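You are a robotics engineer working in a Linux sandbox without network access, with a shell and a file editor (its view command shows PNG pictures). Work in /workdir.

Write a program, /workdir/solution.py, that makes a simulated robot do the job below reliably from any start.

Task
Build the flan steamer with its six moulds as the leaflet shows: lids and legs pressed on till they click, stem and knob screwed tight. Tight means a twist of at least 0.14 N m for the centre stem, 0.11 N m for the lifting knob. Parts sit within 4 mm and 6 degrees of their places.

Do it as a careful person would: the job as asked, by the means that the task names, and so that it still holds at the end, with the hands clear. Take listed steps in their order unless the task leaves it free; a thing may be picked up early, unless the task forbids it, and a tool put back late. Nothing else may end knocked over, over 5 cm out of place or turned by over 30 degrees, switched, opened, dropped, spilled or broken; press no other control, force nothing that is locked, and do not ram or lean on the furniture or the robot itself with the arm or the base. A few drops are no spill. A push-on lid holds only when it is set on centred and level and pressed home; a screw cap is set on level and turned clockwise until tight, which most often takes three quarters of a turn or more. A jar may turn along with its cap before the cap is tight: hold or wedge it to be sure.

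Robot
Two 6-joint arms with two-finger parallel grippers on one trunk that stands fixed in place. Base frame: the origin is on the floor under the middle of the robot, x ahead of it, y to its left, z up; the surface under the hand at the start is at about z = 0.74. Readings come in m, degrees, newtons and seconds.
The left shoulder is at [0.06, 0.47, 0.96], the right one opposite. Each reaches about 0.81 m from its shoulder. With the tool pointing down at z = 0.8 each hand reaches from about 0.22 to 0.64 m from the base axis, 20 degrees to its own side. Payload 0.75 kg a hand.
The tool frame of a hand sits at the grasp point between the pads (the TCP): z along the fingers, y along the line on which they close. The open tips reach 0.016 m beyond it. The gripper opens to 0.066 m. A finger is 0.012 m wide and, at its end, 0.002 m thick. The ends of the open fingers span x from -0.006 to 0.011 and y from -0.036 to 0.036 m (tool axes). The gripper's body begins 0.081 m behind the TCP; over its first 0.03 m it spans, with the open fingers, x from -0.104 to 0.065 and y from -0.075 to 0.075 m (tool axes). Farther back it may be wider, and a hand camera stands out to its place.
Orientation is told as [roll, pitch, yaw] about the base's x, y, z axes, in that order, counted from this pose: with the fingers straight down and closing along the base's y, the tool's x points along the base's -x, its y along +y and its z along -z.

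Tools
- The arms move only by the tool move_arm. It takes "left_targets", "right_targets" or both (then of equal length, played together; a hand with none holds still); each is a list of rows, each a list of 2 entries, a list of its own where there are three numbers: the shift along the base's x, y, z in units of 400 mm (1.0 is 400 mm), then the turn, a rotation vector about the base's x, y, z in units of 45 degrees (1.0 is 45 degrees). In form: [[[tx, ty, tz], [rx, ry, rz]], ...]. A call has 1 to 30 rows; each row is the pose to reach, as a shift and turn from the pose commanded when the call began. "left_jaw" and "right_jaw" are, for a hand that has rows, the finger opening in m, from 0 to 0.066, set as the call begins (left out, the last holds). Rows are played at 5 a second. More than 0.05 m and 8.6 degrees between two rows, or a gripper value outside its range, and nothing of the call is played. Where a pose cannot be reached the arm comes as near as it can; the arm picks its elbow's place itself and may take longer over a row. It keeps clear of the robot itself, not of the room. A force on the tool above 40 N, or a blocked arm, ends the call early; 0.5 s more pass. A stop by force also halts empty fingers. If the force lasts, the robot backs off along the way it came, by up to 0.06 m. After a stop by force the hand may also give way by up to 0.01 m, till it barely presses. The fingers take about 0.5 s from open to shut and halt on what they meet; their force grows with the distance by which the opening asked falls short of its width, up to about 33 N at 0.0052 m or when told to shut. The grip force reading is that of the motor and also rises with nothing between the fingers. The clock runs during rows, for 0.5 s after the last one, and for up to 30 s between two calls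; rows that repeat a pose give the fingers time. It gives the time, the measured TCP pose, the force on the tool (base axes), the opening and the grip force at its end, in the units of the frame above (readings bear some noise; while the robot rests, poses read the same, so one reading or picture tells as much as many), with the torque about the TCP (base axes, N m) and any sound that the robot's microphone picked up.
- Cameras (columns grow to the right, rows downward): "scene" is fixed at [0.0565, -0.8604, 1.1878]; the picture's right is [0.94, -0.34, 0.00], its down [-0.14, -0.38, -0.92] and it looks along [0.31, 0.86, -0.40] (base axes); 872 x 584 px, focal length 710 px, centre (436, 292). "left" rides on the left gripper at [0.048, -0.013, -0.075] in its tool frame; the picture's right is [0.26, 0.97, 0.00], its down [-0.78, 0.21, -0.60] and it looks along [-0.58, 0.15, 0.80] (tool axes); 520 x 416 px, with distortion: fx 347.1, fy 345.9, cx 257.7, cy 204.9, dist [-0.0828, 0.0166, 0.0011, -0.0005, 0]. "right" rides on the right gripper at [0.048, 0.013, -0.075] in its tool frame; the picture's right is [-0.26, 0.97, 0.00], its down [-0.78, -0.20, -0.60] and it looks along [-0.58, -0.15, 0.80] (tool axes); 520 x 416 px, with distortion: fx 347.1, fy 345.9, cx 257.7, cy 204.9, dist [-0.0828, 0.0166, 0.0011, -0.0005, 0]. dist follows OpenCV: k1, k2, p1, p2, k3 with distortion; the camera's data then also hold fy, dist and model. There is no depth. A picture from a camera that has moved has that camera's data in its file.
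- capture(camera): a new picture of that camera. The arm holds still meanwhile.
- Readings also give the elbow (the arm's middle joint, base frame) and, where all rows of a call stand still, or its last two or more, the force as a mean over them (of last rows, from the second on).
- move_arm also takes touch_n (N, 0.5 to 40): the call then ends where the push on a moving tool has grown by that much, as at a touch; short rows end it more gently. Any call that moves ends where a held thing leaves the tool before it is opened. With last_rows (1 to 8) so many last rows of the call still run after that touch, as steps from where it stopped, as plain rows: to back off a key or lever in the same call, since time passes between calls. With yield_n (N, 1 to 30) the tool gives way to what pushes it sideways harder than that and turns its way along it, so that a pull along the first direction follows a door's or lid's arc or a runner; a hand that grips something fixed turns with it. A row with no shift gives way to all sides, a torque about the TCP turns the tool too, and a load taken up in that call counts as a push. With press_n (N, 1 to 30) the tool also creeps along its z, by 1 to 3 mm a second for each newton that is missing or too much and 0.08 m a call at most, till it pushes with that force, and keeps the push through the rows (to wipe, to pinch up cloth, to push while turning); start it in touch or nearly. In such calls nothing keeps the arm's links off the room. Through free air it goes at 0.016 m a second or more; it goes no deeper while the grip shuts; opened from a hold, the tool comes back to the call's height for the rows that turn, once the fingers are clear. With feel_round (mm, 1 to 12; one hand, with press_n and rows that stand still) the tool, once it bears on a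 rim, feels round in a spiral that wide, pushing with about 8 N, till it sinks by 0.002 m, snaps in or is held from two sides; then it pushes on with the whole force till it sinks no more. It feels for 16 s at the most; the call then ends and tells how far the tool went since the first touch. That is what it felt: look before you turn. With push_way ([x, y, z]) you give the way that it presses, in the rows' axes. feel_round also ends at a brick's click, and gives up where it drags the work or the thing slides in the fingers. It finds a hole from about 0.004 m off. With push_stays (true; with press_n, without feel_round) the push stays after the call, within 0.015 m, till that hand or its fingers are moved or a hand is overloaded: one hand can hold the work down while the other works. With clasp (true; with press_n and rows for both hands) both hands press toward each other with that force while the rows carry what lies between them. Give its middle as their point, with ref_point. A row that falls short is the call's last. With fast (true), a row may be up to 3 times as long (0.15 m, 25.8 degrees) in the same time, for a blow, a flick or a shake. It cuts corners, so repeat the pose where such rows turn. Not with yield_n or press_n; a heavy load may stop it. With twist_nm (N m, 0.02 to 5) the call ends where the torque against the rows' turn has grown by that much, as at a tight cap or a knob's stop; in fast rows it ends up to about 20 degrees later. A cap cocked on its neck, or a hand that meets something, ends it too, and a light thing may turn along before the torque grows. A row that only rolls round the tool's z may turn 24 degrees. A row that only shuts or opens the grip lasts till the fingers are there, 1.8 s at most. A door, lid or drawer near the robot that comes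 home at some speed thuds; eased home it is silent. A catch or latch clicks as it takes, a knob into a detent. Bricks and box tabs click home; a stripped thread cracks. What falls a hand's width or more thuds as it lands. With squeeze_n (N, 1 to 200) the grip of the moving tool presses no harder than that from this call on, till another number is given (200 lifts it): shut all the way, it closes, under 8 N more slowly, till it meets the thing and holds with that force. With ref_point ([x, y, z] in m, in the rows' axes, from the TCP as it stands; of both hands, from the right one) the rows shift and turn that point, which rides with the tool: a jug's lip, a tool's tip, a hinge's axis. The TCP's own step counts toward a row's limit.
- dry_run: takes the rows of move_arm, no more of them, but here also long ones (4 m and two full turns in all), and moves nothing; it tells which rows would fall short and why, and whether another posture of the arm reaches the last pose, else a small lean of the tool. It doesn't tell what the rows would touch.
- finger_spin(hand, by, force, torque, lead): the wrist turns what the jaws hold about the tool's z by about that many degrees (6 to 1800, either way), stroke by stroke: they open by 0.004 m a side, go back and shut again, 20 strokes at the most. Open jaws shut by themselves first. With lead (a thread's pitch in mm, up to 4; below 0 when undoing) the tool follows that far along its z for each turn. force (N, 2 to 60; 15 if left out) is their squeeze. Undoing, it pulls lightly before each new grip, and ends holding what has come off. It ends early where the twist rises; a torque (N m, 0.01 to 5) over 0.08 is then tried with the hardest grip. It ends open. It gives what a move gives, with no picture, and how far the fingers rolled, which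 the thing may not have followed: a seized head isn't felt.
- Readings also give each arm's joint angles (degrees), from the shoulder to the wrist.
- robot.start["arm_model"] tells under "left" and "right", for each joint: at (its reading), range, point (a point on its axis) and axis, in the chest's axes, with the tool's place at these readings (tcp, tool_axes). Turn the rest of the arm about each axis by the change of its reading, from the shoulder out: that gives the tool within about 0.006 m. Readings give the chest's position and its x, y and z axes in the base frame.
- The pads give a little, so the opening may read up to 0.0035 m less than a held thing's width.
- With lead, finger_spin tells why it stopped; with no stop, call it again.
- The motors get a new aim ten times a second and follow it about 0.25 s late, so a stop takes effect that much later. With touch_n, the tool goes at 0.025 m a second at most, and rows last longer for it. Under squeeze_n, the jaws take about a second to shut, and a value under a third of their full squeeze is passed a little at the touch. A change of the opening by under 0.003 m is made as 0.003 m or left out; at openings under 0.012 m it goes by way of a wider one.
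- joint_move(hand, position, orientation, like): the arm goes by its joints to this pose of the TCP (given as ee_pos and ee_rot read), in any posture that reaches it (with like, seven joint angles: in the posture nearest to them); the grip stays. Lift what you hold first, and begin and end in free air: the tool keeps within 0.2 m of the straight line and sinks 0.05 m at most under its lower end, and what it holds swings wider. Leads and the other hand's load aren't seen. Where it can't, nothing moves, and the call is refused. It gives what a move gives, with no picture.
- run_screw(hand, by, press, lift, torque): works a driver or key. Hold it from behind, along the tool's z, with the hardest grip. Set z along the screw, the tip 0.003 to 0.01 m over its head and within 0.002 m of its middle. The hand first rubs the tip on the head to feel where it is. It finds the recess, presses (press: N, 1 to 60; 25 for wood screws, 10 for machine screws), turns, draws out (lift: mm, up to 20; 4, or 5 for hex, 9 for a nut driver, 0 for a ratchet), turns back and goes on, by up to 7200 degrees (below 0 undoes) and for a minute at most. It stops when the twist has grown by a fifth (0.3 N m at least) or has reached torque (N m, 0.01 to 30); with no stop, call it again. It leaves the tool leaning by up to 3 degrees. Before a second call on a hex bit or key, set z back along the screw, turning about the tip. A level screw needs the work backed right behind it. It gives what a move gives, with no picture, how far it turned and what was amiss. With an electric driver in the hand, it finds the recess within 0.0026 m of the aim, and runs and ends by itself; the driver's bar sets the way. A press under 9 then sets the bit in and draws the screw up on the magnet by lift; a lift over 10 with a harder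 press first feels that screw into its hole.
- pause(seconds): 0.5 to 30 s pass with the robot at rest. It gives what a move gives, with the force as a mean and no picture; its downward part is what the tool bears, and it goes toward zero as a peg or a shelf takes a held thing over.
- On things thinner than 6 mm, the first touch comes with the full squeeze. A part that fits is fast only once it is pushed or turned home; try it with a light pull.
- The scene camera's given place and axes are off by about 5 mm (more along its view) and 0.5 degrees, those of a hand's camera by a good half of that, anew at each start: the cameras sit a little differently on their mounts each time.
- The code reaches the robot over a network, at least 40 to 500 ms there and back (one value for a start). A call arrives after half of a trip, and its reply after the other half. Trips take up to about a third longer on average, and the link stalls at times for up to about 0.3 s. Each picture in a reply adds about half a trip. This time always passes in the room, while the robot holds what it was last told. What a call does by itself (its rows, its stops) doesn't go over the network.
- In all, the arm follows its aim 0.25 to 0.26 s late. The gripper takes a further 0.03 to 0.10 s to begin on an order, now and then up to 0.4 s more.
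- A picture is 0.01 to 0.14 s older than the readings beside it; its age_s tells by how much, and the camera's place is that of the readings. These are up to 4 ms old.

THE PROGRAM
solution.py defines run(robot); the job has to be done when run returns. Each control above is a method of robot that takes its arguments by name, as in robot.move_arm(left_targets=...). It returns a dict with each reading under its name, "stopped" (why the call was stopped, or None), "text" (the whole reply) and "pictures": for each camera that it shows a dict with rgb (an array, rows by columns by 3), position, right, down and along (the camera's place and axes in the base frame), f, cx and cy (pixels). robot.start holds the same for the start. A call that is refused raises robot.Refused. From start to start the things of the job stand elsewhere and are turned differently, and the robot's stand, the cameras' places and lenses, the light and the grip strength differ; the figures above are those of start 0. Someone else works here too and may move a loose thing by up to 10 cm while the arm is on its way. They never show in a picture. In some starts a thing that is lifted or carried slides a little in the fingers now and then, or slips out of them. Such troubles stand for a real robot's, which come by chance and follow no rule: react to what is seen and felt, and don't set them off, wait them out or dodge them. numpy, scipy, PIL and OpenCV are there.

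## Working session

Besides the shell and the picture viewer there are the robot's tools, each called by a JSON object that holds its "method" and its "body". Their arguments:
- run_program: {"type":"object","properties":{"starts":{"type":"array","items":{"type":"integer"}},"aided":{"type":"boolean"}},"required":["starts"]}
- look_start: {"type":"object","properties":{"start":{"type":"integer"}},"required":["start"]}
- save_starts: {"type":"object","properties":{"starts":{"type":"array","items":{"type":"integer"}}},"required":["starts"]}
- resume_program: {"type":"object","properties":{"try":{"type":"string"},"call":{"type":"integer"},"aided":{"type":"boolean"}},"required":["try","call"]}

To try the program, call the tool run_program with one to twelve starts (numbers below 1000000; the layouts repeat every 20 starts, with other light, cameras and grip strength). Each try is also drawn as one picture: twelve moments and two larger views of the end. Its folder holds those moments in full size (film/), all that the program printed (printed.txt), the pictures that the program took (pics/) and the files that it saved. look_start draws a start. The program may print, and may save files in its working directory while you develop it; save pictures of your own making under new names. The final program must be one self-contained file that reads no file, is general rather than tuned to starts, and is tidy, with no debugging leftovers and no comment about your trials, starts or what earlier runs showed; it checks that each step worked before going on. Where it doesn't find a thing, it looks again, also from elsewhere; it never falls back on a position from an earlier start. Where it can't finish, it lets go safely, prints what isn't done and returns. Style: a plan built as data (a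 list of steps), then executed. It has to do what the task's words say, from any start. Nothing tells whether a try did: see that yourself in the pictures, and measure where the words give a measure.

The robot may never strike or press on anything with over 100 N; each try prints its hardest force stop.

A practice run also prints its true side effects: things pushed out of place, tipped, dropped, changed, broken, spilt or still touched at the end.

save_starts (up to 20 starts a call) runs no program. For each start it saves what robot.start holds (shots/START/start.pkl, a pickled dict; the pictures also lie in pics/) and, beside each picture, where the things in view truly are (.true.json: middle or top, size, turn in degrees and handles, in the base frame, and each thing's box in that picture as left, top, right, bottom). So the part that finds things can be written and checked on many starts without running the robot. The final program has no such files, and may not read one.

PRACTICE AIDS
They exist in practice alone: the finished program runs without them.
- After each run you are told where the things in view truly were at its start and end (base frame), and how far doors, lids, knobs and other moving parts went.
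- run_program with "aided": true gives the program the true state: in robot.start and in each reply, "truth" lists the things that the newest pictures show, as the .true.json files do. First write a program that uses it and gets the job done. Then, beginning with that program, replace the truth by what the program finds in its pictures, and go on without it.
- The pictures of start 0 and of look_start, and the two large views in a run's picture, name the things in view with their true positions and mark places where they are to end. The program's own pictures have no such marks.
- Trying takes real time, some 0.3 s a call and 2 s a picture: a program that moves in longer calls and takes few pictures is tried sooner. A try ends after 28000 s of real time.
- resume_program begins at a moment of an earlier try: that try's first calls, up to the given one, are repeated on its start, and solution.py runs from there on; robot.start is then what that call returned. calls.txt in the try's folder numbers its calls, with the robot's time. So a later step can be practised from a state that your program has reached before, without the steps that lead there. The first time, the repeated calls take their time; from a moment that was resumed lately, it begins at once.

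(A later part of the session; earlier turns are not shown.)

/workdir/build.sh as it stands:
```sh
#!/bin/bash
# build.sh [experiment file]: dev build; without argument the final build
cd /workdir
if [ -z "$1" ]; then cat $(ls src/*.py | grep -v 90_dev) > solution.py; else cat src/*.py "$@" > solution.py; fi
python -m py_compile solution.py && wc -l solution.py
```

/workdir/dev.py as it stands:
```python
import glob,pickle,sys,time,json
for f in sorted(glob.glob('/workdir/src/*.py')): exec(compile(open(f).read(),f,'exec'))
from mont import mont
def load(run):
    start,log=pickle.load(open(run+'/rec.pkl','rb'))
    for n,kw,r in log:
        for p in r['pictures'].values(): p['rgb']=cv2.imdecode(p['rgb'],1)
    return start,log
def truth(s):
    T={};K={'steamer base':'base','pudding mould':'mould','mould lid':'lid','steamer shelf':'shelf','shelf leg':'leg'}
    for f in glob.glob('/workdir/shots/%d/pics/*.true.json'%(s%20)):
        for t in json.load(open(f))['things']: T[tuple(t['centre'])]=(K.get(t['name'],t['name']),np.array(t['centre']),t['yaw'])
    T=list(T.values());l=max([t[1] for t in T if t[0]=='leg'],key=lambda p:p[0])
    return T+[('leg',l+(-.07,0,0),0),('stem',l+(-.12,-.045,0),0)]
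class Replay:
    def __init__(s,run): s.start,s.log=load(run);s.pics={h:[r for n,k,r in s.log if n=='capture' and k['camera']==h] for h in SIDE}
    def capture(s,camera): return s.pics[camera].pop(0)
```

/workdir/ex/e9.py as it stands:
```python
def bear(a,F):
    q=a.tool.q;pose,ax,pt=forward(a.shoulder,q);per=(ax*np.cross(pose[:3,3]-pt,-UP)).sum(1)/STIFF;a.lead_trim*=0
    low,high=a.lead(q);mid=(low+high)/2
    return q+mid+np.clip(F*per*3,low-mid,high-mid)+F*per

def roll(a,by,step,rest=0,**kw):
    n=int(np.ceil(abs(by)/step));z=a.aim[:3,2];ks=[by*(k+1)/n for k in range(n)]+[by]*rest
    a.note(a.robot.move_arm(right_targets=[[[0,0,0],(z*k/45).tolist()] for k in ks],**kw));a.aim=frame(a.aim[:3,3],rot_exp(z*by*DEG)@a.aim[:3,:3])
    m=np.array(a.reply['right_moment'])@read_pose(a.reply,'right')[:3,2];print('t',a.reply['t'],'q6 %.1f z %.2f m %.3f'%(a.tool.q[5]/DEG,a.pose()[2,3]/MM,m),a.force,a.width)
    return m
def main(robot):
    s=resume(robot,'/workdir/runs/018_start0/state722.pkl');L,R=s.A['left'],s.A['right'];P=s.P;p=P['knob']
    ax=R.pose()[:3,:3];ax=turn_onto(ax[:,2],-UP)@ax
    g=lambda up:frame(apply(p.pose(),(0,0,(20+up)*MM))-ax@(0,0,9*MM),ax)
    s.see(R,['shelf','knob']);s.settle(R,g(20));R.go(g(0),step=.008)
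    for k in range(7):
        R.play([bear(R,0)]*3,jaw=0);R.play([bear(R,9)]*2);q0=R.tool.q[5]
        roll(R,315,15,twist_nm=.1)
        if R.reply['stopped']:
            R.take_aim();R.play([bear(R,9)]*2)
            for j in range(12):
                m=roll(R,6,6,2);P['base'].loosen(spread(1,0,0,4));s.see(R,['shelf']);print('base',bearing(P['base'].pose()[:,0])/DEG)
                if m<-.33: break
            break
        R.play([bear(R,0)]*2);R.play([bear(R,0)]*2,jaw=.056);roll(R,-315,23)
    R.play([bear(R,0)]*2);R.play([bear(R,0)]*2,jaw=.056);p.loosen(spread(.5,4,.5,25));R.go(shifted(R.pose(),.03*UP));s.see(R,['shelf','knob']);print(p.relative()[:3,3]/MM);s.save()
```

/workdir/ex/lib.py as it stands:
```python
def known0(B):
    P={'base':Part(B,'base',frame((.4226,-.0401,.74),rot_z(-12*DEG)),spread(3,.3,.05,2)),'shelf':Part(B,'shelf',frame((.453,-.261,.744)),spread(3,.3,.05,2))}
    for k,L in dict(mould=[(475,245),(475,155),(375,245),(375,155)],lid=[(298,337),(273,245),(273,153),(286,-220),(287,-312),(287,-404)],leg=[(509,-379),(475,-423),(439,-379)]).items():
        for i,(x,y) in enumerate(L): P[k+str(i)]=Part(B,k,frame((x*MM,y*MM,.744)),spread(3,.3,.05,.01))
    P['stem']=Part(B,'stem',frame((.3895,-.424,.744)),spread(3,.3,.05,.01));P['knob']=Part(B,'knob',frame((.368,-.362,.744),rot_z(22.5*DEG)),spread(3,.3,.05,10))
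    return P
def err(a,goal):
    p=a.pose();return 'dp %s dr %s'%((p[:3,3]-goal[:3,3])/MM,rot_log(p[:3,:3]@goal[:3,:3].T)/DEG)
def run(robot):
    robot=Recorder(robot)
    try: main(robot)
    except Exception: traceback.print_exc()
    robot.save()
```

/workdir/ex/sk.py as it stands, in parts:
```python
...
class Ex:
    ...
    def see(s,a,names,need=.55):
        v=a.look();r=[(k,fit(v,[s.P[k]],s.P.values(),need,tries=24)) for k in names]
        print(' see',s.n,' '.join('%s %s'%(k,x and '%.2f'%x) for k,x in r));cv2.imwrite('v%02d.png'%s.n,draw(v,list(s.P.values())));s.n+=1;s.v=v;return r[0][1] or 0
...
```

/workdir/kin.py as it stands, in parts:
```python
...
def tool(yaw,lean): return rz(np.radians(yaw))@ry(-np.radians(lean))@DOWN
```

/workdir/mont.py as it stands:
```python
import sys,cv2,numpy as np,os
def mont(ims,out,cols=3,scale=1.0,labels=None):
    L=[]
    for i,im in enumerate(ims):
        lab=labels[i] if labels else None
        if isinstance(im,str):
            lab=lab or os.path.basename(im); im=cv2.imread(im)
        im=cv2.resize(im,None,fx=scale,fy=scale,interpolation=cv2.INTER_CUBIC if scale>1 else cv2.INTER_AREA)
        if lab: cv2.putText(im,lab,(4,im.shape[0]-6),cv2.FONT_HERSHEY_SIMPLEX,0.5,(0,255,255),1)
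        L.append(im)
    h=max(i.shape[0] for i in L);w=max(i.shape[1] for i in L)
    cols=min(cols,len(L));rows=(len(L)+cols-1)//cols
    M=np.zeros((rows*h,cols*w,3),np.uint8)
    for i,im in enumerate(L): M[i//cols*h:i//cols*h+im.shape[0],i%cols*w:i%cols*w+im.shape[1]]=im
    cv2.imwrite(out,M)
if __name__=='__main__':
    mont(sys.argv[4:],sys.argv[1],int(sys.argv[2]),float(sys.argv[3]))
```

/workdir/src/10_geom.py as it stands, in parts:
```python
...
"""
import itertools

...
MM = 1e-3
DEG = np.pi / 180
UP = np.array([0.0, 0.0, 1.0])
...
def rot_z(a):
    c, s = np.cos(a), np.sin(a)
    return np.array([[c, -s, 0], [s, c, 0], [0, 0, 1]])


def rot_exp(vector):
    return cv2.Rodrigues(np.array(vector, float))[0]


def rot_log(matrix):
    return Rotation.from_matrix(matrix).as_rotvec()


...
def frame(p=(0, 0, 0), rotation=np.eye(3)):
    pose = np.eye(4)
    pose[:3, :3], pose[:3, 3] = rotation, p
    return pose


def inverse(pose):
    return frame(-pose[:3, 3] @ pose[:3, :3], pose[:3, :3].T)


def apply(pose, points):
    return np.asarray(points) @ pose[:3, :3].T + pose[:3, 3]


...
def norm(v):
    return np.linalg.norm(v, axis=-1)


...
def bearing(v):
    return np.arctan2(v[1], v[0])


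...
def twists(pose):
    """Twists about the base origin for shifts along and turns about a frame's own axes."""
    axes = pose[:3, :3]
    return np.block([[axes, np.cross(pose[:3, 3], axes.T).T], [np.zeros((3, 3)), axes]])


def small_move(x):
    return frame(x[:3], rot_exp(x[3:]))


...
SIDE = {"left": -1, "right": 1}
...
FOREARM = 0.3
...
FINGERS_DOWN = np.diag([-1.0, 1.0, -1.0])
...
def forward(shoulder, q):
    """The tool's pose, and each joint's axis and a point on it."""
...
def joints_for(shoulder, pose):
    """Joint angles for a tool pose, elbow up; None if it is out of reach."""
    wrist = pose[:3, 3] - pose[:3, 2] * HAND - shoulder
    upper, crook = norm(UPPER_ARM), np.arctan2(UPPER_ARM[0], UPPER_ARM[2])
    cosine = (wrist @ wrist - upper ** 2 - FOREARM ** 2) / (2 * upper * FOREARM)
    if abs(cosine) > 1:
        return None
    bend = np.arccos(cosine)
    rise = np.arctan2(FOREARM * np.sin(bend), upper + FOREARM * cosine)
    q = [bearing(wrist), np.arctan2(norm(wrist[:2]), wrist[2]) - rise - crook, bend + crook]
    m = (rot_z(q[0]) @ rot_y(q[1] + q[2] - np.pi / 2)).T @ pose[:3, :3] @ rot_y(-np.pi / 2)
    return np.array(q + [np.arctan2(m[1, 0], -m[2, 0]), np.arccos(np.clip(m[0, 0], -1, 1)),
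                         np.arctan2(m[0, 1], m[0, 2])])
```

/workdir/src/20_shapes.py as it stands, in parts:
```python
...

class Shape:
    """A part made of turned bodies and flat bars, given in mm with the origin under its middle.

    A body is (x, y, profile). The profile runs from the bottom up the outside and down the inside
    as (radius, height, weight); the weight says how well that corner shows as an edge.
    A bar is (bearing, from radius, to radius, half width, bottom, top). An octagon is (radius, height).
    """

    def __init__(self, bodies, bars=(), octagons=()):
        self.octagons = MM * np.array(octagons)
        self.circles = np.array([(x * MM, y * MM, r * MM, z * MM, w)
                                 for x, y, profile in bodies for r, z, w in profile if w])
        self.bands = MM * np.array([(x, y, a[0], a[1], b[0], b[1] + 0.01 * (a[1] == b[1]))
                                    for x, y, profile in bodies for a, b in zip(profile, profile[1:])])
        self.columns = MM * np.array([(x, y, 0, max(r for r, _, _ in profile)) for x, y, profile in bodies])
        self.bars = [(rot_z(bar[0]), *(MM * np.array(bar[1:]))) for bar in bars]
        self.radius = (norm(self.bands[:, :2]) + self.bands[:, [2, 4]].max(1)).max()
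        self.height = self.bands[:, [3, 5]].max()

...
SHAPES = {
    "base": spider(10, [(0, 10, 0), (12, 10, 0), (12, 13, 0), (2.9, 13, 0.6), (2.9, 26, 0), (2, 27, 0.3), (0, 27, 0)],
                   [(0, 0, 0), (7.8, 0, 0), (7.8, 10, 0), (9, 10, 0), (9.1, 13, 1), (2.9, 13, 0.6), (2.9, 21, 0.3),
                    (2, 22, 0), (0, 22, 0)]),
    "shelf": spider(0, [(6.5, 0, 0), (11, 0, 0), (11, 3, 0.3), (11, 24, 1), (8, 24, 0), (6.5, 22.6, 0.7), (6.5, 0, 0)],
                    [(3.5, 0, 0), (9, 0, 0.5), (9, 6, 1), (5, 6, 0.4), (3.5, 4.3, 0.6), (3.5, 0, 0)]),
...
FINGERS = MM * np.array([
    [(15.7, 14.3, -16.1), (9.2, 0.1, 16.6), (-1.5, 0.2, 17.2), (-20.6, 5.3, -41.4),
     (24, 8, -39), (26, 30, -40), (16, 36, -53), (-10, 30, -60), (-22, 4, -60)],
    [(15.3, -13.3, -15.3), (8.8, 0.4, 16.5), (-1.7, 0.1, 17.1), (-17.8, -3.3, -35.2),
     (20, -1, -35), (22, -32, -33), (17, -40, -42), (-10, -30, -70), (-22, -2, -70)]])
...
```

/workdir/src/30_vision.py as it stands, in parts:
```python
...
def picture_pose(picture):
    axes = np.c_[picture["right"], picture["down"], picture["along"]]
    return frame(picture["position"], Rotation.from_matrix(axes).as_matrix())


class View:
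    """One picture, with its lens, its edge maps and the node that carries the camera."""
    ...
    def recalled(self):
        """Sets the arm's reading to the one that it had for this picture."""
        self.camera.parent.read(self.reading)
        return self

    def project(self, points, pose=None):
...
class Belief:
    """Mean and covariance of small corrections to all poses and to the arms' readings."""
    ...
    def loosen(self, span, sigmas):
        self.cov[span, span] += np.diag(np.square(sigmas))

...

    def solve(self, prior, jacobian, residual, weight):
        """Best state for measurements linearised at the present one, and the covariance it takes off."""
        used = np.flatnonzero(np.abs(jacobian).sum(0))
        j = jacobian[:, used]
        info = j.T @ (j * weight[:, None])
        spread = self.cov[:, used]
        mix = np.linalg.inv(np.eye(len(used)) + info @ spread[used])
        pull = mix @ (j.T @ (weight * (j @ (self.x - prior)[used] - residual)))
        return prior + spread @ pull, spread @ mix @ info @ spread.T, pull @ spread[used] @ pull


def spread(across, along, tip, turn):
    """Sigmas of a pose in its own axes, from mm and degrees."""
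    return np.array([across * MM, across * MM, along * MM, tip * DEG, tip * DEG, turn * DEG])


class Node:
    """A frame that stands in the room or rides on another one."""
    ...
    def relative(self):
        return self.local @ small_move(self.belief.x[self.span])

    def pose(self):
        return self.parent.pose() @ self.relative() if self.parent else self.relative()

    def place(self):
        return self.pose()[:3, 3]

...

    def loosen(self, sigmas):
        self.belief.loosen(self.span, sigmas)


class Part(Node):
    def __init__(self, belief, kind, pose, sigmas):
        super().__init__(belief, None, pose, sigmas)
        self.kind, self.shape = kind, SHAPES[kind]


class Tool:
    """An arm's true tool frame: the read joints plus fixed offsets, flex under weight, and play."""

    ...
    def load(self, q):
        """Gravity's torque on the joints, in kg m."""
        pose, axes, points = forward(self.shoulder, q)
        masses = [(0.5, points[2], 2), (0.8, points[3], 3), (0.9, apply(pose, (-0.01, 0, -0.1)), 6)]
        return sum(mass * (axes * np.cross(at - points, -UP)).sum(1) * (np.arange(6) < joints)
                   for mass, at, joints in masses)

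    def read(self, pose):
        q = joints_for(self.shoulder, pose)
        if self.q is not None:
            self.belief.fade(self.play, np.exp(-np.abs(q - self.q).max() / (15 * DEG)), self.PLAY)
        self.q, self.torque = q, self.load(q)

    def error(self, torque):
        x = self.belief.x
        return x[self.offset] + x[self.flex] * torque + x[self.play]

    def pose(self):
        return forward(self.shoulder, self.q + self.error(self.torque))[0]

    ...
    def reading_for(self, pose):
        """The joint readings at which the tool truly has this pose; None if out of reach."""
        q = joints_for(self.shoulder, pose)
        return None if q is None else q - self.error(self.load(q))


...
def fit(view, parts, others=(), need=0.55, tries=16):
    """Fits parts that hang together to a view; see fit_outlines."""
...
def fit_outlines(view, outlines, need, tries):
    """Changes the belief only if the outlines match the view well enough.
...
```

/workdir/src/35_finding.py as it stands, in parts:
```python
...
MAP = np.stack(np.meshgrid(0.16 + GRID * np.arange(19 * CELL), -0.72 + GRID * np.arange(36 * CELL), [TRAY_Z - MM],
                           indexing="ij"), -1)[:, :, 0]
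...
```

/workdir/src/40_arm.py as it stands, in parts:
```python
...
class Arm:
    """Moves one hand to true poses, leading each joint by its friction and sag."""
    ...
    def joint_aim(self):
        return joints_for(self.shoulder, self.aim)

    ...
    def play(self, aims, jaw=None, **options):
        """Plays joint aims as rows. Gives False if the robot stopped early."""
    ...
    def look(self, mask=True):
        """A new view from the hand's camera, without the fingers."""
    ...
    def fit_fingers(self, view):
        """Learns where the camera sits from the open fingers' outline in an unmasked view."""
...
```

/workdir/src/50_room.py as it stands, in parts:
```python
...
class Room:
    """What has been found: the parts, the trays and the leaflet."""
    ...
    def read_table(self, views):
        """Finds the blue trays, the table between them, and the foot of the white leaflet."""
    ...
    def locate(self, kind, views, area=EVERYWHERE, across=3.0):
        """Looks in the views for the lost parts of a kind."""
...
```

{"method": "resume_program", "body": {"try": "018_start0", "call": 722, "aided": true}}

```text
start 0: the program ran to its end; ended at 1132 s after 25 calls; force stops 0; side effects: none; picture: runs/021_start0/film.png
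truly, at the start (base frame, m): steamer base middle [0.423, -0.04, 0.753], turned -102.0 degrees; pudding mould middle [0.644, 0.351, 0.761], turned 42.0 degrees; pudding mould middle [0.475, 0.245, 0.765], turned -90.0 degrees; pudding mould middle [0.475, 0.155, 0.765], turned -90.0 degrees; pudding mould middle [0.342, 0.427, 0.761], turned 44.0 degrees; pudding mould middle [0.375, 0.245, 0.765], turned -90.0 degrees; pudding mould middle [0.375, 0.155, 0.765], turned -90.0 degrees; steamer shelf middle [0.453, -0.261, 0.756], turned -90.0 degrees; mould lid middle [0.298, 0.337, 0.755], turned -13.0 degrees; mould lid middle [0.273, 0.245, 0.755], turned -90.0 degrees; mould lid middle [0.273, 0.153, 0.755], turned -90.0 degrees; mould lid middle [0.286, -0.22, 0.755], turned -90.0 degrees; mould lid middle [0.287, -0.312, 0.755], turned -90.0 degrees; mould lid middle [0.287, -0.404, 0.755], turned -90.0 degrees; shelf leg middle [0.509, -0.379, 0.782], turned -90.0 degrees; shelf leg middle [0.475, -0.423, 0.782], turned -90.0 degrees
truly, at the end (base frame, m): steamer base middle [0.301, -0.027, 0.753], turned -141.0 degrees; pudding mould middle [0.644, 0.351, 0.761], turned 42.0 degrees; pudding mould middle [0.475, 0.245, 0.765], turned -90.0 degrees; pudding mould middle [0.475, 0.155, 0.765], turned -90.0 degrees; pudding mould middle [0.342, 0.427, 0.761], turned 44.0 degrees; pudding mould middle [0.375, 0.245, 0.765], turned -90.0 degrees; pudding mould middle [0.353, -0.019, 0.774], turned -142.0 degrees; steamer shelf middle [0.301, -0.027, 0.833], turned -140.0 degrees; mould lid middle [0.298, 0.337, 0.755], turned -13.0 degrees; mould lid middle [0.353, -0.019, 0.8], turned -143.0 degrees; mould lid middle [0.273, 0.153, 0.755], turned -90.0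 degrees; mould lid middle [0.286, -0.22, 0.755], turned -90.0 degrees; mould lid middle [0.286, -0.312, 0.755], turned -90.0 degrees; mould lid middle [0.287, -0.404, 0.755], turned -90.0 degrees; shelf leg middle [0.345, -0.08, 0.792], turned 163.0 degrees; shelf leg middle [0.325, 0.036, 0.792], turned -177.0 degrees
 see 0 shelf 0.80 knob 0.79
  settle 6 [1.35 1.1  0.86]
  #735 move_arm STOP stopped in row 8 (right hand): the torque grew by the amount asked; the commanded pose is now the measured one stopped in row 8 (right hand): the torque grew by the amount asked; the commanded pose is now the measured one
t 1117.8 q6 -71.7 z 931.02 m 0.145 [-2.2 -4.3 -0.3] 0.0385
t 1121.3 q6 -67.2 z 930.84 m -0.213 [ 3.8  7.9 17.9] 0.0385
 see 1 shelf 0.80
base -47.58847082362816
t 1124.0 q6 -61.4 z 931.06 m -0.227 [ 5.3  7.7 18.5] 0.0385
 see 2 shelf 0.79
base -47.645926434985185
t 1126.7 q6 -56.7 z 930.65 m -0.549 [ 0.3  0.5 15.1] 0.0385
 see 3 shelf 0.78
base -49.92994087154129
 see 4 shelf 0.78 knob 0.74
[ -0.12   0.19 147.06]
SAVED state747.pkl
```

```bash
cd /workdir
python - <<'E'
s=open('/workdir/ex/e9.py').read()
a=s.index("    for k in range(7):");b=s.index("    R.play([bear(R,0)]*2);R.play([bear(R,0)]*2,jaw=.056);p.loosen")
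s=s[:a]+'''    R.play([bear(R,0)]*3,jaw=0);R.play([bear(R,9)]*2)
    def base(): P['base'].loosen(spread(1,0,0,4));s.see(R,['shelf']);print('   base %.1f'%(bearing(P['base'].pose()[:,0])/DEG))
    base()
    for j in range(40):
        if roll(R,5,5,2)<-.33: break
    base()
    for j in range(10): roll(R,-5,5,2)
    base()
    for j in range(30):
        if roll(R,5,5,2)<-.33: break
    base()
    for F in (9,15,21):
        aim=bear(R,F);aim[5]=R.joint_aim()[5];R.play([aim]*2)
        for j in range(3): roll(R,3,5,2)
        base()
'''+s[b:]
s=s.replace("print('t',a.reply['t'],'q6 %.1f z %.2f m %.3f'%(a.tool.q[5]/DEG,a.pose()[2,3]/MM,m),a.force,a.width)","print('%.1f:%.2f'%(a.tool.q[5]/DEG,-m),end=' ')")
open('/workdir/ex/e10.py','w').write(s)
E
./build.sh ex/lib.py ex/sk.py ex/e10.py
```

```text
1071 solution.py
```

{"method": "resume_program", "body": {"try": "018_start0", "call": 722, "aided": true}}

```text
start 0: the program ran to its end; ended at 1195 s after 72 calls; force stops 0; side effects: none; picture: runs/022_start0/film.png
truly, at the start (base frame, m): steamer base middle [0.423, -0.04, 0.753], turned -102.0 degrees; pudding mould middle [0.644, 0.351, 0.761], turned 42.0 degrees; pudding mould middle [0.475, 0.245, 0.765], turned -90.0 degrees; pudding mould middle [0.475, 0.155, 0.765], turned -90.0 degrees; pudding mould middle [0.342, 0.427, 0.761], turned 44.0 degrees; pudding mould middle [0.375, 0.245, 0.765], turned -90.0 degrees; pudding mould middle [0.375, 0.155, 0.765], turned -90.0 degrees; steamer shelf middle [0.453, -0.261, 0.756], turned -90.0 degrees; mould lid middle [0.298, 0.337, 0.755], turned -13.0 degrees; mould lid middle [0.273, 0.245, 0.755], turned -90.0 degrees; mould lid middle [0.273, 0.153, 0.755], turned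 -90.0 degrees; mould lid middle [0.286, -0.22, 0.755], turned -90.0 degrees; mould lid middle [0.287, -0.312, 0.755], turned -90.0 degrees; mould lid middle [0.287, -0.404, 0.755], turned -90.0 degrees; shelf leg middle [0.509, -0.379, 0.782], turned -90.0 degrees; shelf leg middle [0.475, -0.423, 0.782], turned -90.0 degrees
truly, at the end (base frame, m): steamer base middle [0.299, -0.029, 0.753], turned -148.0 degrees; pudding mould middle [0.644, 0.351, 0.761], turned 42.0 degrees; pudding mould middle [0.475, 0.245, 0.765], turned -90.0 degrees; pudding mould middle [0.475, 0.155, 0.765], turned -90.0 degrees; pudding mould middle [0.342, 0.427, 0.761], turned 44.0 degrees; pudding mould middle [0.375, 0.245, 0.765], turned -90.0 degrees; pudding mould middle [0.352, -0.027, 0.774], turned -150.0 degrees; steamer shelf middle [0.299, -0.029, 0.833], turned -148.0 degrees; mould lid middle [0.298, 0.337, 0.755], turned -13.0 degrees; mould lid middle [0.352, -0.027, 0.8], turned -150.0 degrees; mould lid middle [0.273, 0.153, 0.755], turned -90.0 degrees; mould lid middle [0.286, -0.22, 0.755], turned -90.0 degrees; mould lid middle [0.286, -0.312, 0.755], turned -90.0 degrees; mould lid middle [0.287, -0.404, 0.755], turned -90.0 degrees; shelf leg middle [0.335, -0.087, 0.792], turned 155.0 degrees; shelf leg middle [0.332, 0.031, 0.792], turned 175.0 degrees
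 see 0 shelf 0.80 knob 0.79
  settle 5 [0.48 0.19 1.28]
 see 1 shelf 0.78
   base -40.6
-153.2:0.04 -148.1:0.08 -143.2:0.04 -138.0:0.09 -133.0:0.04 -128.1:0.07 -123.0:0.06 -118.1:0.05 -112.9:0.05 -108.0:0.05 -103.0:0.03 -98.0:0.06 -93.1:0.08 -88.1:0.12 -83.7:0.17 -78.6:0.17 -74.0:0.26 -68.9:0.20 -65.3:0.66  see 2 shelf 0.78
   base -41.7
-67.0:-0.19 -72.0:-0.18 -77.2:-0.11 -82.0:-0.12 -87.5:-0.07 -92.4:-0.01 -97.2:0.01 -102.3:-0.01 -107.7:-0.02 -112.1:0.00  see 3 shelf 0.80
   base -41.8
-108.1:0.03 -102.9:0.06 -98.1:0.04 -93.0:0.07 -87.9:0.09 -83.4:0.13 -79.0:0.19 -73.7:0.20 -68.8:0.24 -65.5:0.61  see 4 shelf 0.78
   base -41.7
-63.0:0.72 -59.8:0.70 -56.9:0.71  see 5 shelf 0.80
   base -49.3
-53.6:0.72 -50.8:0.75 -47.9:0.77  see 6 shelf 0.80
   base -56.1
-45.2:0.74 -41.9:0.68 -38.6:0.65  see 7 shelf 0.78
   base -57.7
 see 8 shelf 0.79 knob 0.71
[  0.08   0.3  147.19]
SAVED state794.pkl
```

```bash
cd /workdir
cat > h2.py <<'E'
from dev import *
SH={'L':np.array([.06,.47]),'R':np.array([.06,-.47])}
for s in range(20):
    T=truth(s);g=lambda k:[t[1][:2] for t in T if t[0]==k]
    st=pickle.load(open('shots/%d/start.pkl'%s,'rb'));sh={h:(np.array(st['arm_model'][h]['point'][1])+st['chest position']) for h in SIDE}
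    leg=max(g('leg'),key=lambda p:p[0]);b=g('base')[0]
    d=lambda k,h:sorted(int(1000*norm(p-sh[h][:2])) for p in g(k) if (p[1]>b[1])==(h=='left'))
    print(s,'off',(leg-(.509,-.379)).round(3),'base',b.round(2),int(1000*norm(b-sh['left'][:2])),int(1000*norm(b-sh['right'][:2])),'M',d('mould','left'),'lidL',d('lid','left'),'lidR',d('lid','right'),'sh',d('shelf','right'),'leg',d('leg','right')[-1],'z%.2f'%sh['left'][2],sh['left'][:2].round(3))
E
python h2.py
```

```text
0 off [0. 0.] base [ 0.42 -0.04] 625 562 M [285, 387, 445, 471, 520, 595] lidL [272, 309, 381] lidR [236, 276, 336] sh [445] leg 458 z0.96 [0.06 0.47]
1 off [0.04 0.01] base [ 0.5  -0.01] 653 635 M [270, 424, 478, 500, 567, 590] lidL [290, 343, 411] lidR [272, 310, 379] sh [479] leg 494 z0.96 [0.06 0.47]
2 off [ 0.09 -0.04] base [ 0.54 -0.09] 737 610 M [319, 438, 523, 569, 631, 737] lidL [402, 482, 543] lidR [325, 329, 375] sh [506] leg 537 z0.96 [0.06 0.47]
3 off [ 0.09 -0.09] base [ 0.5  -0.13] 739 556 M [476, 552, 560, 586, 661, 691] lidL [421, 477, 521] lidR [291, 319, 350] sh [509] leg 535 z0.96 [0.06 0.47]
4 off [0.09 0.06] base [0.49 0.01] 632 644 M [317, 448, 500, 543, 597, 699] lidL [281, 409, 411] lidR [363, 379, 438] sh [547] leg 554 z0.96 [0.06 0.47]
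5 off [0.04 0.01] base [ 0.5  -0.07] 696 600 M [389, 428, 480, 484, 549, 587] lidL [218, 324, 411] lidR [303, 310, 367] sh [479] leg 494 z0.96 [0.06 0.47]
6 off [0.09 0.06] base [0.54 0.  ] 669 668 M [404, 434, 519, 520, 644, 697] lidL [323, 358, 411] lidR [310, 379, 438] sh [547] leg 554 z0.96 [0.06 0.47]
7 off [-0.01  0.01] base [ 0.45 -0.02] 622 593 M [338, 436, 457, 471, 492, 520] lidL [251, 309, 381] lidR [225, 269, 323] sh [435] leg 445 z0.96 [0.06 0.47]
8 off [0.09 0.11] base [0.52 0.09] 591 725 M [373, 458, 465, 539, 587, 618] lidL [314, 372, 380] lidR [320, 409, 474] sh [574] leg 570 z0.96 [0.06 0.47]
9 off [0.04 0.01] base [ 0.45 -0.03] 632 589 M [260, 464, 483, 519, 526, 697] lidL [339, 387, 407] lidR [231, 308, 367] sh [479] leg 494 z0.96 [0.06 0.47]
10 off [-0.01  0.01] base [ 0.43 -0.04] 629 569 M [340, 371, 438, 456, 539, 546] lidL [239, 289, 382] lidR [228, 269, 333] sh [436] leg 445 z0.96 [0.06 0.47]
11 off [0.04 0.01] base [ 0.5  -0.01] 655 639 M [389, 440, 461, 504, 592, 593] lidL [311, 346, 411] lidR [272, 299, 367] sh [479] leg 494 z0.96 [0.06 0.47]
12 off [-0.01 -0.04] base [ 0.41 -0.07] 645 532 M [357, 447, 454, 482, 510, 590] lidL [280, 347, 424] lidR [214, 222, 296] sh [413] leg 437 z0.96 [0.06 0.47]
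13 off [0.04 0.01] base [ 0.48 -0.04] 667 600 M [352, 389, 475, 502, 567, 572] lidL [309, 378, 411] lidR [273, 310, 346] sh [480] leg 494 z0.96 [0.06 0.47]
14 off [0.04 0.01] base [ 0.48 -0.03] 655 606 M [338, 409, 474, 550, 587, 689] lidL [280, 389, 408] lidR [291, 310, 362] sh [479] leg 494 z0.96 [0.06 0.47]
15 off [0.04 0.01] base [ 0.51 -0.03] 671 625 M [378, 473, 482, 511, 543, 561] lidL [288, 412, 446] lidR [263, 286, 388] sh [479] leg 494 z0.96 [0.06 0.47]
16 off [ 0.09 -0.04] base [ 0.55 -0.05] 718 646 M [279, 494, 556, 583, 631, 631] lidL [362, 416, 482] lidR [313, 333, 375] sh [506] leg 537 z0.96 [0.06 0.47]
17 off [0.09 0.11] base [0.51 0.05] 612 688 M [270, 415, 452, 569, 640, 650] lidL [293, 368, 428] lidR [357, 420, 481] sh [574] leg 570 z0.96 [0.06 0.47]
18 off [0.14 0.11] base [0.57 0.07] 651 746 M [437, 471, 518, 538, 593, 740] lidL [356, 373, 411] lidR [390, 449, 509] sh [615] leg 617 z0.96 [0.06 0.47]
19 off [ 0.04 -0.04] base [ 0.46 -0.08] 674 560 M [231, 472, 489, 517, 539, 605] lidL [302, 380, 451] lidR [287, 334, 412] sh [459] leg 487 z0.96 [0.06 0.47]
```

```bash
cd /workdir; cat > h3.py <<'E'
from dev import *
for n in (0,2,3,4,8,9,17,18):
    R=Replay('runs/012_start%d'%n);B=Belief();A={h:Arm(R,B,h) for h in SIDE};T=truth(n);W=Room(B)
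    for a in A.values(): a.fit_fingers(a.look(False))
    V=[A[h].look() for h in ('right','left') for k in range(8)]
    import io,contextlib
    with contextlib.redirect_stdout(io.StringIO()):
      for v in V[:3]:
        W.locate('base',[v],np.abs(MAP[...,1])<.2,20)
        if W.parts: break
    for v in V: fit(v.recalled(),W.parts,tries=60)
    W.read_table(V);m=MAP[W.in_tray>0];b=W.parts[0].place();l=m[m[:,1]>b[1]];r=m[m[:,1]<b[1]]
    leg=max([t[1] for t in T if t[0]=='leg'],key=lambda p:p[0])[:2]-(.509,-.379)
    print(n,leg.round(2),'L',(l.min(0)[:2]-leg).round(3),(l.max(0)[:2]-leg).round(3),'R',(r.min(0)[:2]-leg).round(3),(r.max(0)[:2]-leg).round(3),'leaf',(W.leaflet[0][:2,3]-leg).round(3),round(bearing(W.leaflet[0][:,0])/DEG),round(W.leaflet[1],3))
E
python h3.py
```

```text
0 [0. 0.] L [0.21 0.1 ] [0.53 0.39] R [ 0.22 -0.46] [ 0.55 -0.17] leaf [ 0.63 -0.01] 2 0.204
2 [ 0.09 -0.04] L [0.23 0.09] [0.55 0.38] R [ 0.22 -0.46] [ 0.55 -0.17] leaf [ 0.62 -0.12] -3 0.2
3 [ 0.09 -0.09] L [0.22 0.1 ] [0.55 0.39] R [ 0.23 -0.45] [ 0.55 -0.16] leaf [0.64 0.09] 2 0.209
4 [0.09 0.06] L [0.23 0.09] [0.56 0.38] R [ 0.23 -0.47] [ 0.56 -0.17] leaf [ 0.65 -0.1 ] -2 0.207
8 [0.09 0.11] L [0.23 0.1 ] [0.55 0.39] R [ 0.23 -0.46] [ 0.56 -0.17] leaf [ 0.64 -0.11] 14 0.21
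9 [0.04 0.01] L [0.21 0.09] [0.54 0.39] R [ 0.23 -0.46] [ 0.55 -0.16] leaf [ 0.66 -0.16] 15 0.208
17 [0.09 0.11] L [0.21 0.09] [0.54 0.38] R [ 0.23 -0.46] [ 0.56 -0.17] leaf [ 0.65 -0.14] 15 0.207
18 [0.14 0.11] L [0.21 0.1 ] [0.54 0.39] R [ 0.23 -0.46] [ 0.56 -0.16] leaf [ 0.63 -0.02] 2 0.207
```

```bash
cd /workdir
grep -n -E "press|snap|relax|down|final|placed" runs/013_start0/printed.txt | head -30 | cut -c1-120
```

```text
16:  down [ 0.61 -0.98  2.55] [ 0.4 -0.1  7.7]
17:  press 4.0 [ 0.29 -0.31 -0.31] [ 3.2 -4.4 16.8] 0.0159
18:  press 8.0 [ 0.27 -0.31 -0.33] [-0.4 -0.8 16.5] 0.0159
19:  press 12.0 [ 0.27 -0.21 -0.43] [ 0.1 -2.  17.8] 0.0159
20:  #100 move_arm   heard: snap
21:  press 16.0 [ 0.07 -0.03 -1.45] [-1.7  1.  18.5] 0.0159
22:  press 20.0 [ 0.07  0.07 -1.55] [-0.5 -1.5 23. ] 0.0159
23:  press 24.0 [ 0.06  0.16 -1.77] [-1.3  0.8 24.3] 0.0159
24:  press 28.0 [ 0.05  0.26 -1.88] [ 4.4 -6.4 28.1] 0.0159
25:  press 32.0 [ 0.05  0.07 -1.88] [ 3.6 -6.6 30.1] 0.0159
26:  relax [-0.23 -0.11 -1.64] [-4.9  8.1  4.1]
28:  final [-0.01  0.14  1.06] 0.21972107362672486
30:  placed lid1 [-0.17 -0.36  1.03] 0.1684725769073899
45:  down [4.39 2.28 8.57] [ 5.   3.8 17.8]
46:  press 4.0 [ 0.48 -0.19 -0.21] [ 6.   3.7 18.4] 0.0126
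47:  press 8.0 [ 0.37 -0.58 -0.42] [ 5.1  5.4 22.4] 0.0125
48:  press 12.0 [ 0.37 -0.78 -0.52] [ 3.1 -1.  23.7] 0.0125
49:  press 16.0 [-0.41 -1.68 -2.11] [ 3.6  3.1 23.5] 0.0125
50:  press 20.0 [-1.7  -2.63 -5.34] [ 0.9  1.3 23.3] 0.0124
51:  press 24.0 [-10.2   -5.88 -22.53] [ 3.2  3.7 18.8] 0.0134
52:  press 28.0 [-10.1   -5.98 -22.93] [-2.4 -2.6 17.7] 0.0123
53:  press 32.0 [-10.19  -6.07 -23.22] [ 3.5  4.1 23.4] 0.0124
54:  relax [ -9.52  -5.29 -22.26] [-6.6 -7.7 -0.1]
56:  final [ -7.4   -3.86 -12.8 ] 1.4055149079924236
58:  placed leg0 [ -5.69  -4.85 -12.54] 1.4084459720823765
```

```bash
cd /workdir; mkdir -p old; cp -r src old/src1; python - <<'E'
import re
def sub(path,a,b):
    s=open(path).read(); assert a in s,(path,a); open(path,'w').write(s.replace(a,b,1))
sub('src/10_geom.py','''    """Joint angles for a tool pose, elbow up; None if it is out of reach."""''','''    """Joint angles for a tool pose, elbow up; the arm is straight where the pose is out of reach."""''')
sub('src/10_geom.py','''    cosine = (wrist @ wrist - upper ** 2 - FOREARM ** 2) / (2 * upper * FOREARM)
    if abs(cosine) > 1:
        return None
''','''    cosine = np.clip((wrist @ wrist - upper ** 2 - FOREARM ** 2) / (2 * upper * FOREARM), -1, 1)
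''')
sub('src/10_geom.py','''def small_move(x):''','''def cross(a, b):
    return a[..., [1, 2, 0]] * b[..., [2, 0, 1]] - a[..., [2, 0, 1]] * b[..., [1, 2, 0]]


def small_move(x):''')
sub('src/30_vision.py','''        """The joint readings at which the tool truly has this pose; None if out of reach."""
        q = joints_for(self.shoulder, pose)
        return None if q is None else q - self.error(self.load(q))''','''        """The joint readings at which the tool truly has this pose."""
        q = joints_for(self.shoulder, pose)
        return q - self.error(self.load(q))''')
sub('src/30_vision.py','''(axes * np.cross(at - points, -UP))''','''(axes * cross(at - points, -UP))''')
sub('src/30_vision.py','''    def loosen(self, sigmas):
        self.belief.loosen(self.span, sigmas)

''','''    def loosen(self, sigmas, about=None):
        """Adds doubt along and about the node's own axes, or those of another frame."""
        mix = np.eye(6) if about is None else twists(inverse(self.pose()) @ about)
        self.belief.cov[self.span, self.span] += mix * np.square(sigmas) @ mix.T

''')
sub('src/30_vision.py','''        self.kind, self.shape = kind, SHAPES[kind]
''','''        self.kind, self.shape = kind, SHAPES[kind]

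    def rides_on(self, node):
        return self is node or isinstance(self.parent, Part) and self.parent.rides_on(node)
''')
sub('src/30_vision.py','''    def solve(self, prior''','''    def snapshot(self):
        return self.x.copy(), self.cov.copy()

    def restore(self, snapshot):
        self.x, self.cov = (array.copy() for array in snapshot)

    def solve(self, prior''')
sub('src/20_shapes.py','''        self.columns = MM * np.array([(x, y, 0, max(r for r, _, _ in profile)) for x, y, profile in bodies])
''','''        self.discs = MM * np.array([(x, y, z, r) for x, y, profile in bodies for r, z in slices(profile)])
''')
sub('src/20_shapes.py','''class Shape:''','''def slices(profile):
    """Radii and heights of discs, at most 15 mm apart, that together bound a turned body."""
    found = {}
    for a, b in zip(profile, profile[1:]):
        for r, z in np.linspace(a[:2], b[:2], 2 + int(abs(b[1] - a[1]) / 15)):
            found[round(z)] = max(r, found.get(round(z), 0))
    return [(r, z) for z, r in found.items() if r > 0]


class Shape:''')
E
cat > src/40_arm.py <<'E'


# ---------------------------------------------------------------- the arms

OPEN = 0.066
STIFFNESS = np.array([2.4, 5.0, 5.0, 2.4, 2.4, 1.0]) / DEG
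ROLL = np.eye(6)[5]


class Trouble(Exception):
    """A step did not go as planned."""


def read_pose(reply, hand):
    turn = Rotation.from_euler("xyz", reply[hand + "_ee_rot"], degrees=True).as_matrix()
    return frame(reply[hand + "_ee_pos"], turn @ FINGERS_DOWN)


def line(a, b, step, angle=7.5 * DEG):
    """Poses on the straight way from a to b, b included."""
    turn = rot_log(b[:3, :3] @ a[:3, :3].T)
    n = max(1, int(np.ceil(max(norm(b[:3, 3] - a[:3, 3]) / step, norm(turn) / angle))))
    return [frame(a[:3, 3] + k / n * (b - a)[:3, 3], rot_exp(k / n * turn) @ a[:3, :3]) for k in range(1, n + 1)]


class Arm:
    """Moves one hand to true poses, leading each joint by its friction and sag."""

    def __init__(self, robot, belief, hand):
        start = robot.start
        self.robot, self.belief, self.hand = robot, belief, hand
        self.shoulder = np.array(start["arm_model"][hand]["point"][1]) + start["chest position"]
        self.tool = Tool(belief, self.shoulder)
        self.camera = Node(belief, self.tool, np.eye(4), spread(2.5, 3.0, 0.25, 0.25))
        self.aim = read_pose(start, hand)
        self.lead_trim = np.zeros((2, 6))
        self.load = None
        self.clicks = 0
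        self.note(start)

    def note(self, reply):
        reading = read_pose(reply, self.hand)
        self.width = reply[self.hand + "_grip_width"]
        self.push = reply[self.hand + "_force"][2]
        self.twist = -reading[:3, 2] @ reply[self.hand + "_moment"]
        self.clicks += any(row.startswith("heard") and ("snap" in row or "click" in row)
                           for row in reply["text"].splitlines())
        self.tool.read(reading)

    def pose(self):
        return self.tool.pose()

    def distance(self, point):
        return norm((point - self.shoulder)[:2])

    def lead(self, q):
        """How far the aim must be from each joint for it to move down (row 0) or up (row 1)."""
        load = self.tool.load(q)
        return self.lead_trim + DEG * np.array([[-0.17, -0.25 - 2.4 * load[1], -0.1 - 2.0 * load[2], -0.2, -0.15, -0.2],
                                                [0.17, -0.25, 0.1, 0.2, 0.25, 0.2]])

    def joint_aim(self):
        return joints_for(self.shoulder, self.aim)

    def bearing_down(self, force):
        """The joint aim that pushes straight down with about this force from where the arm is."""
        pose, axes, points = forward(self.shoulder, self.tool.q)
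        bend = force * (axes * cross(pose[:3, 3] - points, -UP)).sum(1) / STIFFNESS
        low, high = self.lead(self.tool.q)
        return self.tool.q + np.clip((low + high) / 2 + 3 * bend, low, high) + bend

    def take_aim(self):
        """Gives the arm an absolute aim where it is, so that the aim is known again."""
        pose = forward(self.shoulder, self.bearing_down(0))[0]
        angles = Rotation.from_matrix(pose[:3, :3] @ FINGERS_DOWN).as_euler("xyz", degrees=True)
        self.aim = forward(self.shoulder, self.tool.q)[0]
        with contextlib.suppress(self.robot.Refused):
            self.note(self.robot.joint_move(hand=self.hand, position=pose[:3, 3].tolist(), orientation=angles.tolist()))
            self.aim = pose

    def send(self, poses, **options):
        """Plays commanded poses as rows. Gives False if the robot stopped early."""
        for first in range(0, len(poses), 30):
            batch = poses[first:first + 30]
            options[self.hand + "_targets"] = [[((p - self.aim)[:3, 3] / 0.4).tolist(),
                                                (rot_log(p[:3, :3] @ self.aim[:3, :3].T) / (45 * DEG)).tolist()]
                                               for p in batch]
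            reply = self.robot.move_arm(**options)
            self.note(reply)
            self.aim = batch[-1]
            if reply["stopped"] or "out of reach" in reply["text"]:
                self.take_aim()
                return False
        return True

    def play(self, aims, **options):
        poses = [self.aim]
        for aim in aims:
            poses += line(poses[-1], forward(self.shoulder, aim)[0], 0.048, 8.3 * DEG)
        return self.send(poses[1:], **options)

    def roll(self, by, step, rest=0, **options):
        """Turns the last joint alone."""
        poses = [self.aim @ frame(rotation=rot_z(a)) for a in np.linspace(0, by, 1 + int(np.ceil(abs(by) / step)))[1:]]
        return self.send(poses + poses[-1:] * rest, **options)

    def set_jaw(self, opening, rows=2):
        self.send([self.aim] * rows, **{self.hand + "_jaw": float(min(opening, OPEN))})

    def follow(self, poses, rest=1, free=True, **options):
        """Takes the tool through true poses, one a row. In free air it learns from where it comes to rest."""
        path = [self.tool.q] + [self.tool.reading_for(pose) for pose in poses]
        aims, bias, way = [], self.joint_aim() - self.tool.q, np.zeros(6)
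        for before, q in zip(path, path[1:]):
            low, high = self.lead(q)
            step = q - before
            moving = np.abs(step) > 0.012 * DEG
            new = np.where(moving, np.where(step > 0, high, low), np.clip(bias, low, high))
            if not aims and np.abs(new - bias).max() > 0.3 * DEG:
                aims.append(before + bias + 0.8 * (new - bias))
            way = np.where(way * step > 0, way + step, np.where(moving, step, way))
            bias = new
            aims.append(q + bias)
        if not self.play(aims + aims[-1:] * rest, **options):
            raise Trouble("a move was stopped")
        if free:
            miss = np.clip(path[-1] - self.tool.q, -0.5 * DEG, 0.5 * DEG)
            went = (self.tool.q - path[0]) * way > 0
            self.lead_trim += 0.4 * miss * [way < -0.1 * DEG, way > 0.1 * DEG] * np.where(went, 1, 0.5)

    def go(self, pose, step=0.02, **options):
        """A straight move of the tool."""
        self.follow(line(self.pose(), pose, step), **options)

    def settle(self, pose, point, within, free=True):
        """Moves to a pose again and again till a point of the tool is this near to its place."""
        for _ in range(6):
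            miss = apply(self.pose(), point) - apply(pose, point)
            if norm(miss[:2]) < within and abs(miss[2]) < 1.5 * MM:
                return
            self.go(pose, 0.01, free=free)

    def finger_corners(self):
        spans = np.array([[[0, self.width / 2, 0]], [[0, -self.width / 2, 0]]])
        return (FINGERS + spans) * (1, SIDE[self.hand], 1)

    def picture(self):
        return self.robot.capture(camera=self.hand)["pictures"][self.hand]

    def look(self):
        """A new view from the hand's camera, without the fingers."""
        view = View(self.picture(), self.camera, self.width).recalled()
        for corners in self.finger_corners():
            outer = corners[0] + 0.6 * (corners[0] - corners[1])
            for piece in (np.vstack([corners[:4], outer, corners[-2:]]), corners[3:]):
                hull = cv2.convexHull(view.project(piece, self.camera.relative()).round().astype(np.int32))
                cv2.fillConvexPoly(view.clear, hull, 0)
                cv2.polylines(view.clear, [hull], True, 0, 9)
        return view

    def find_camera(self):
        """Learns where the camera sits from the outline of the open fingers."""
        picture = self.picture()
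        self.camera.local = inverse(forward(self.shoulder, self.tool.q)[0]) @ picture_pose(picture)
        points, tangents = [], []
        for corners in self.finger_corners():
            for a, b, n in zip(corners, corners[1:], (30, 6, 40)):
                points.append(a + np.linspace(0.1, 0.9, n)[:, None] * (b - a))
                tangents.append(np.tile((b - a) / norm(b - a), (n, 1)))
        lines = np.vstack(points), np.vstack(tangents), np.ones(152)
        return fit_outlines(View(picture, self.camera, self.width), lambda: {self.tool: lines}, 0.8, 40) > 0.8
E
sed -i 's/^import itertools/import contextlib\nimport itertools\nfrom typing import NamedTuple/' src/10_geom.py
python - <<'E'
exec(open('/workdir/dev.py').read().split('from mont')[0].replace("sorted(glob.glob('/workdir/src/*.py'))","sorted(glob.glob('/workdir/src/[1-4]*.py'))"))
for k,s in SHAPES.items(): print(k,len(s.discs),(s.discs[:,2:]/MM).round(1).tolist()[:14])
E
```

```text
base 31 [[10.0, 12.0], [13.0, 12.0], [26.0, 2.9], [27.0, 2.0], [0.0, 7.8], [10.0, 9.0], [13.0, 9.1], [21.0, 2.9], [22.0, 2.0], [0.0, 7.8], [10.0, 9.0], [13.0, 9.1], [21.0, 2.9], [22.0, 2.0]]
shelf 27 [[0.0, 11.0], [3.0, 11.0], [14.0, 11.0], [24.0, 11.0], [23.0, 6.5], [11.0, 6.5], [0.0, 9.0], [6.0, 9.0], [4.0, 3.5], [0.0, 9.0], [6.0, 9.0], [4.0, 3.5], [0.0, 9.0], [6.0, 9.0]]
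mould 9 [[0.0, 20.0], [3.0, 21.7], [14.0, 23.5], [24.0, 25.2], [35.0, 27.0], [42.0, 27.1], [30.0, 22.5], [17.0, 20.9], [4.0, 19.2]]
lid 5 [[0.0, 30.5], [8.0, 30.5], [10.0, 8.5], [20.0, 9.0], [22.0, 7.5]]
leg 8 [[0.0, 7.0], [14.0, 7.0], [27.0, 7.0], [41.0, 7.0], [54.0, 7.0], [68.0, 7.0], [76.0, 2.9], [77.0, 2.0]]
stem 13 [[0.0, 6.0], [13.0, 6.0], [26.0, 6.0], [39.0, 6.0], [53.0, 6.0], [66.0, 6.0], [79.0, 6.0], [92.0, 11.8], [105.0, 11.8], [118.0, 11.8], [131.0, 11.8], [144.0, 11.8], [154.0, 2.8]]
knob 5 [[0.0, 10.5], [14.0, 18.4], [18.0, 18.4], [21.0, 18.4], [24.0, 18.4]]
```

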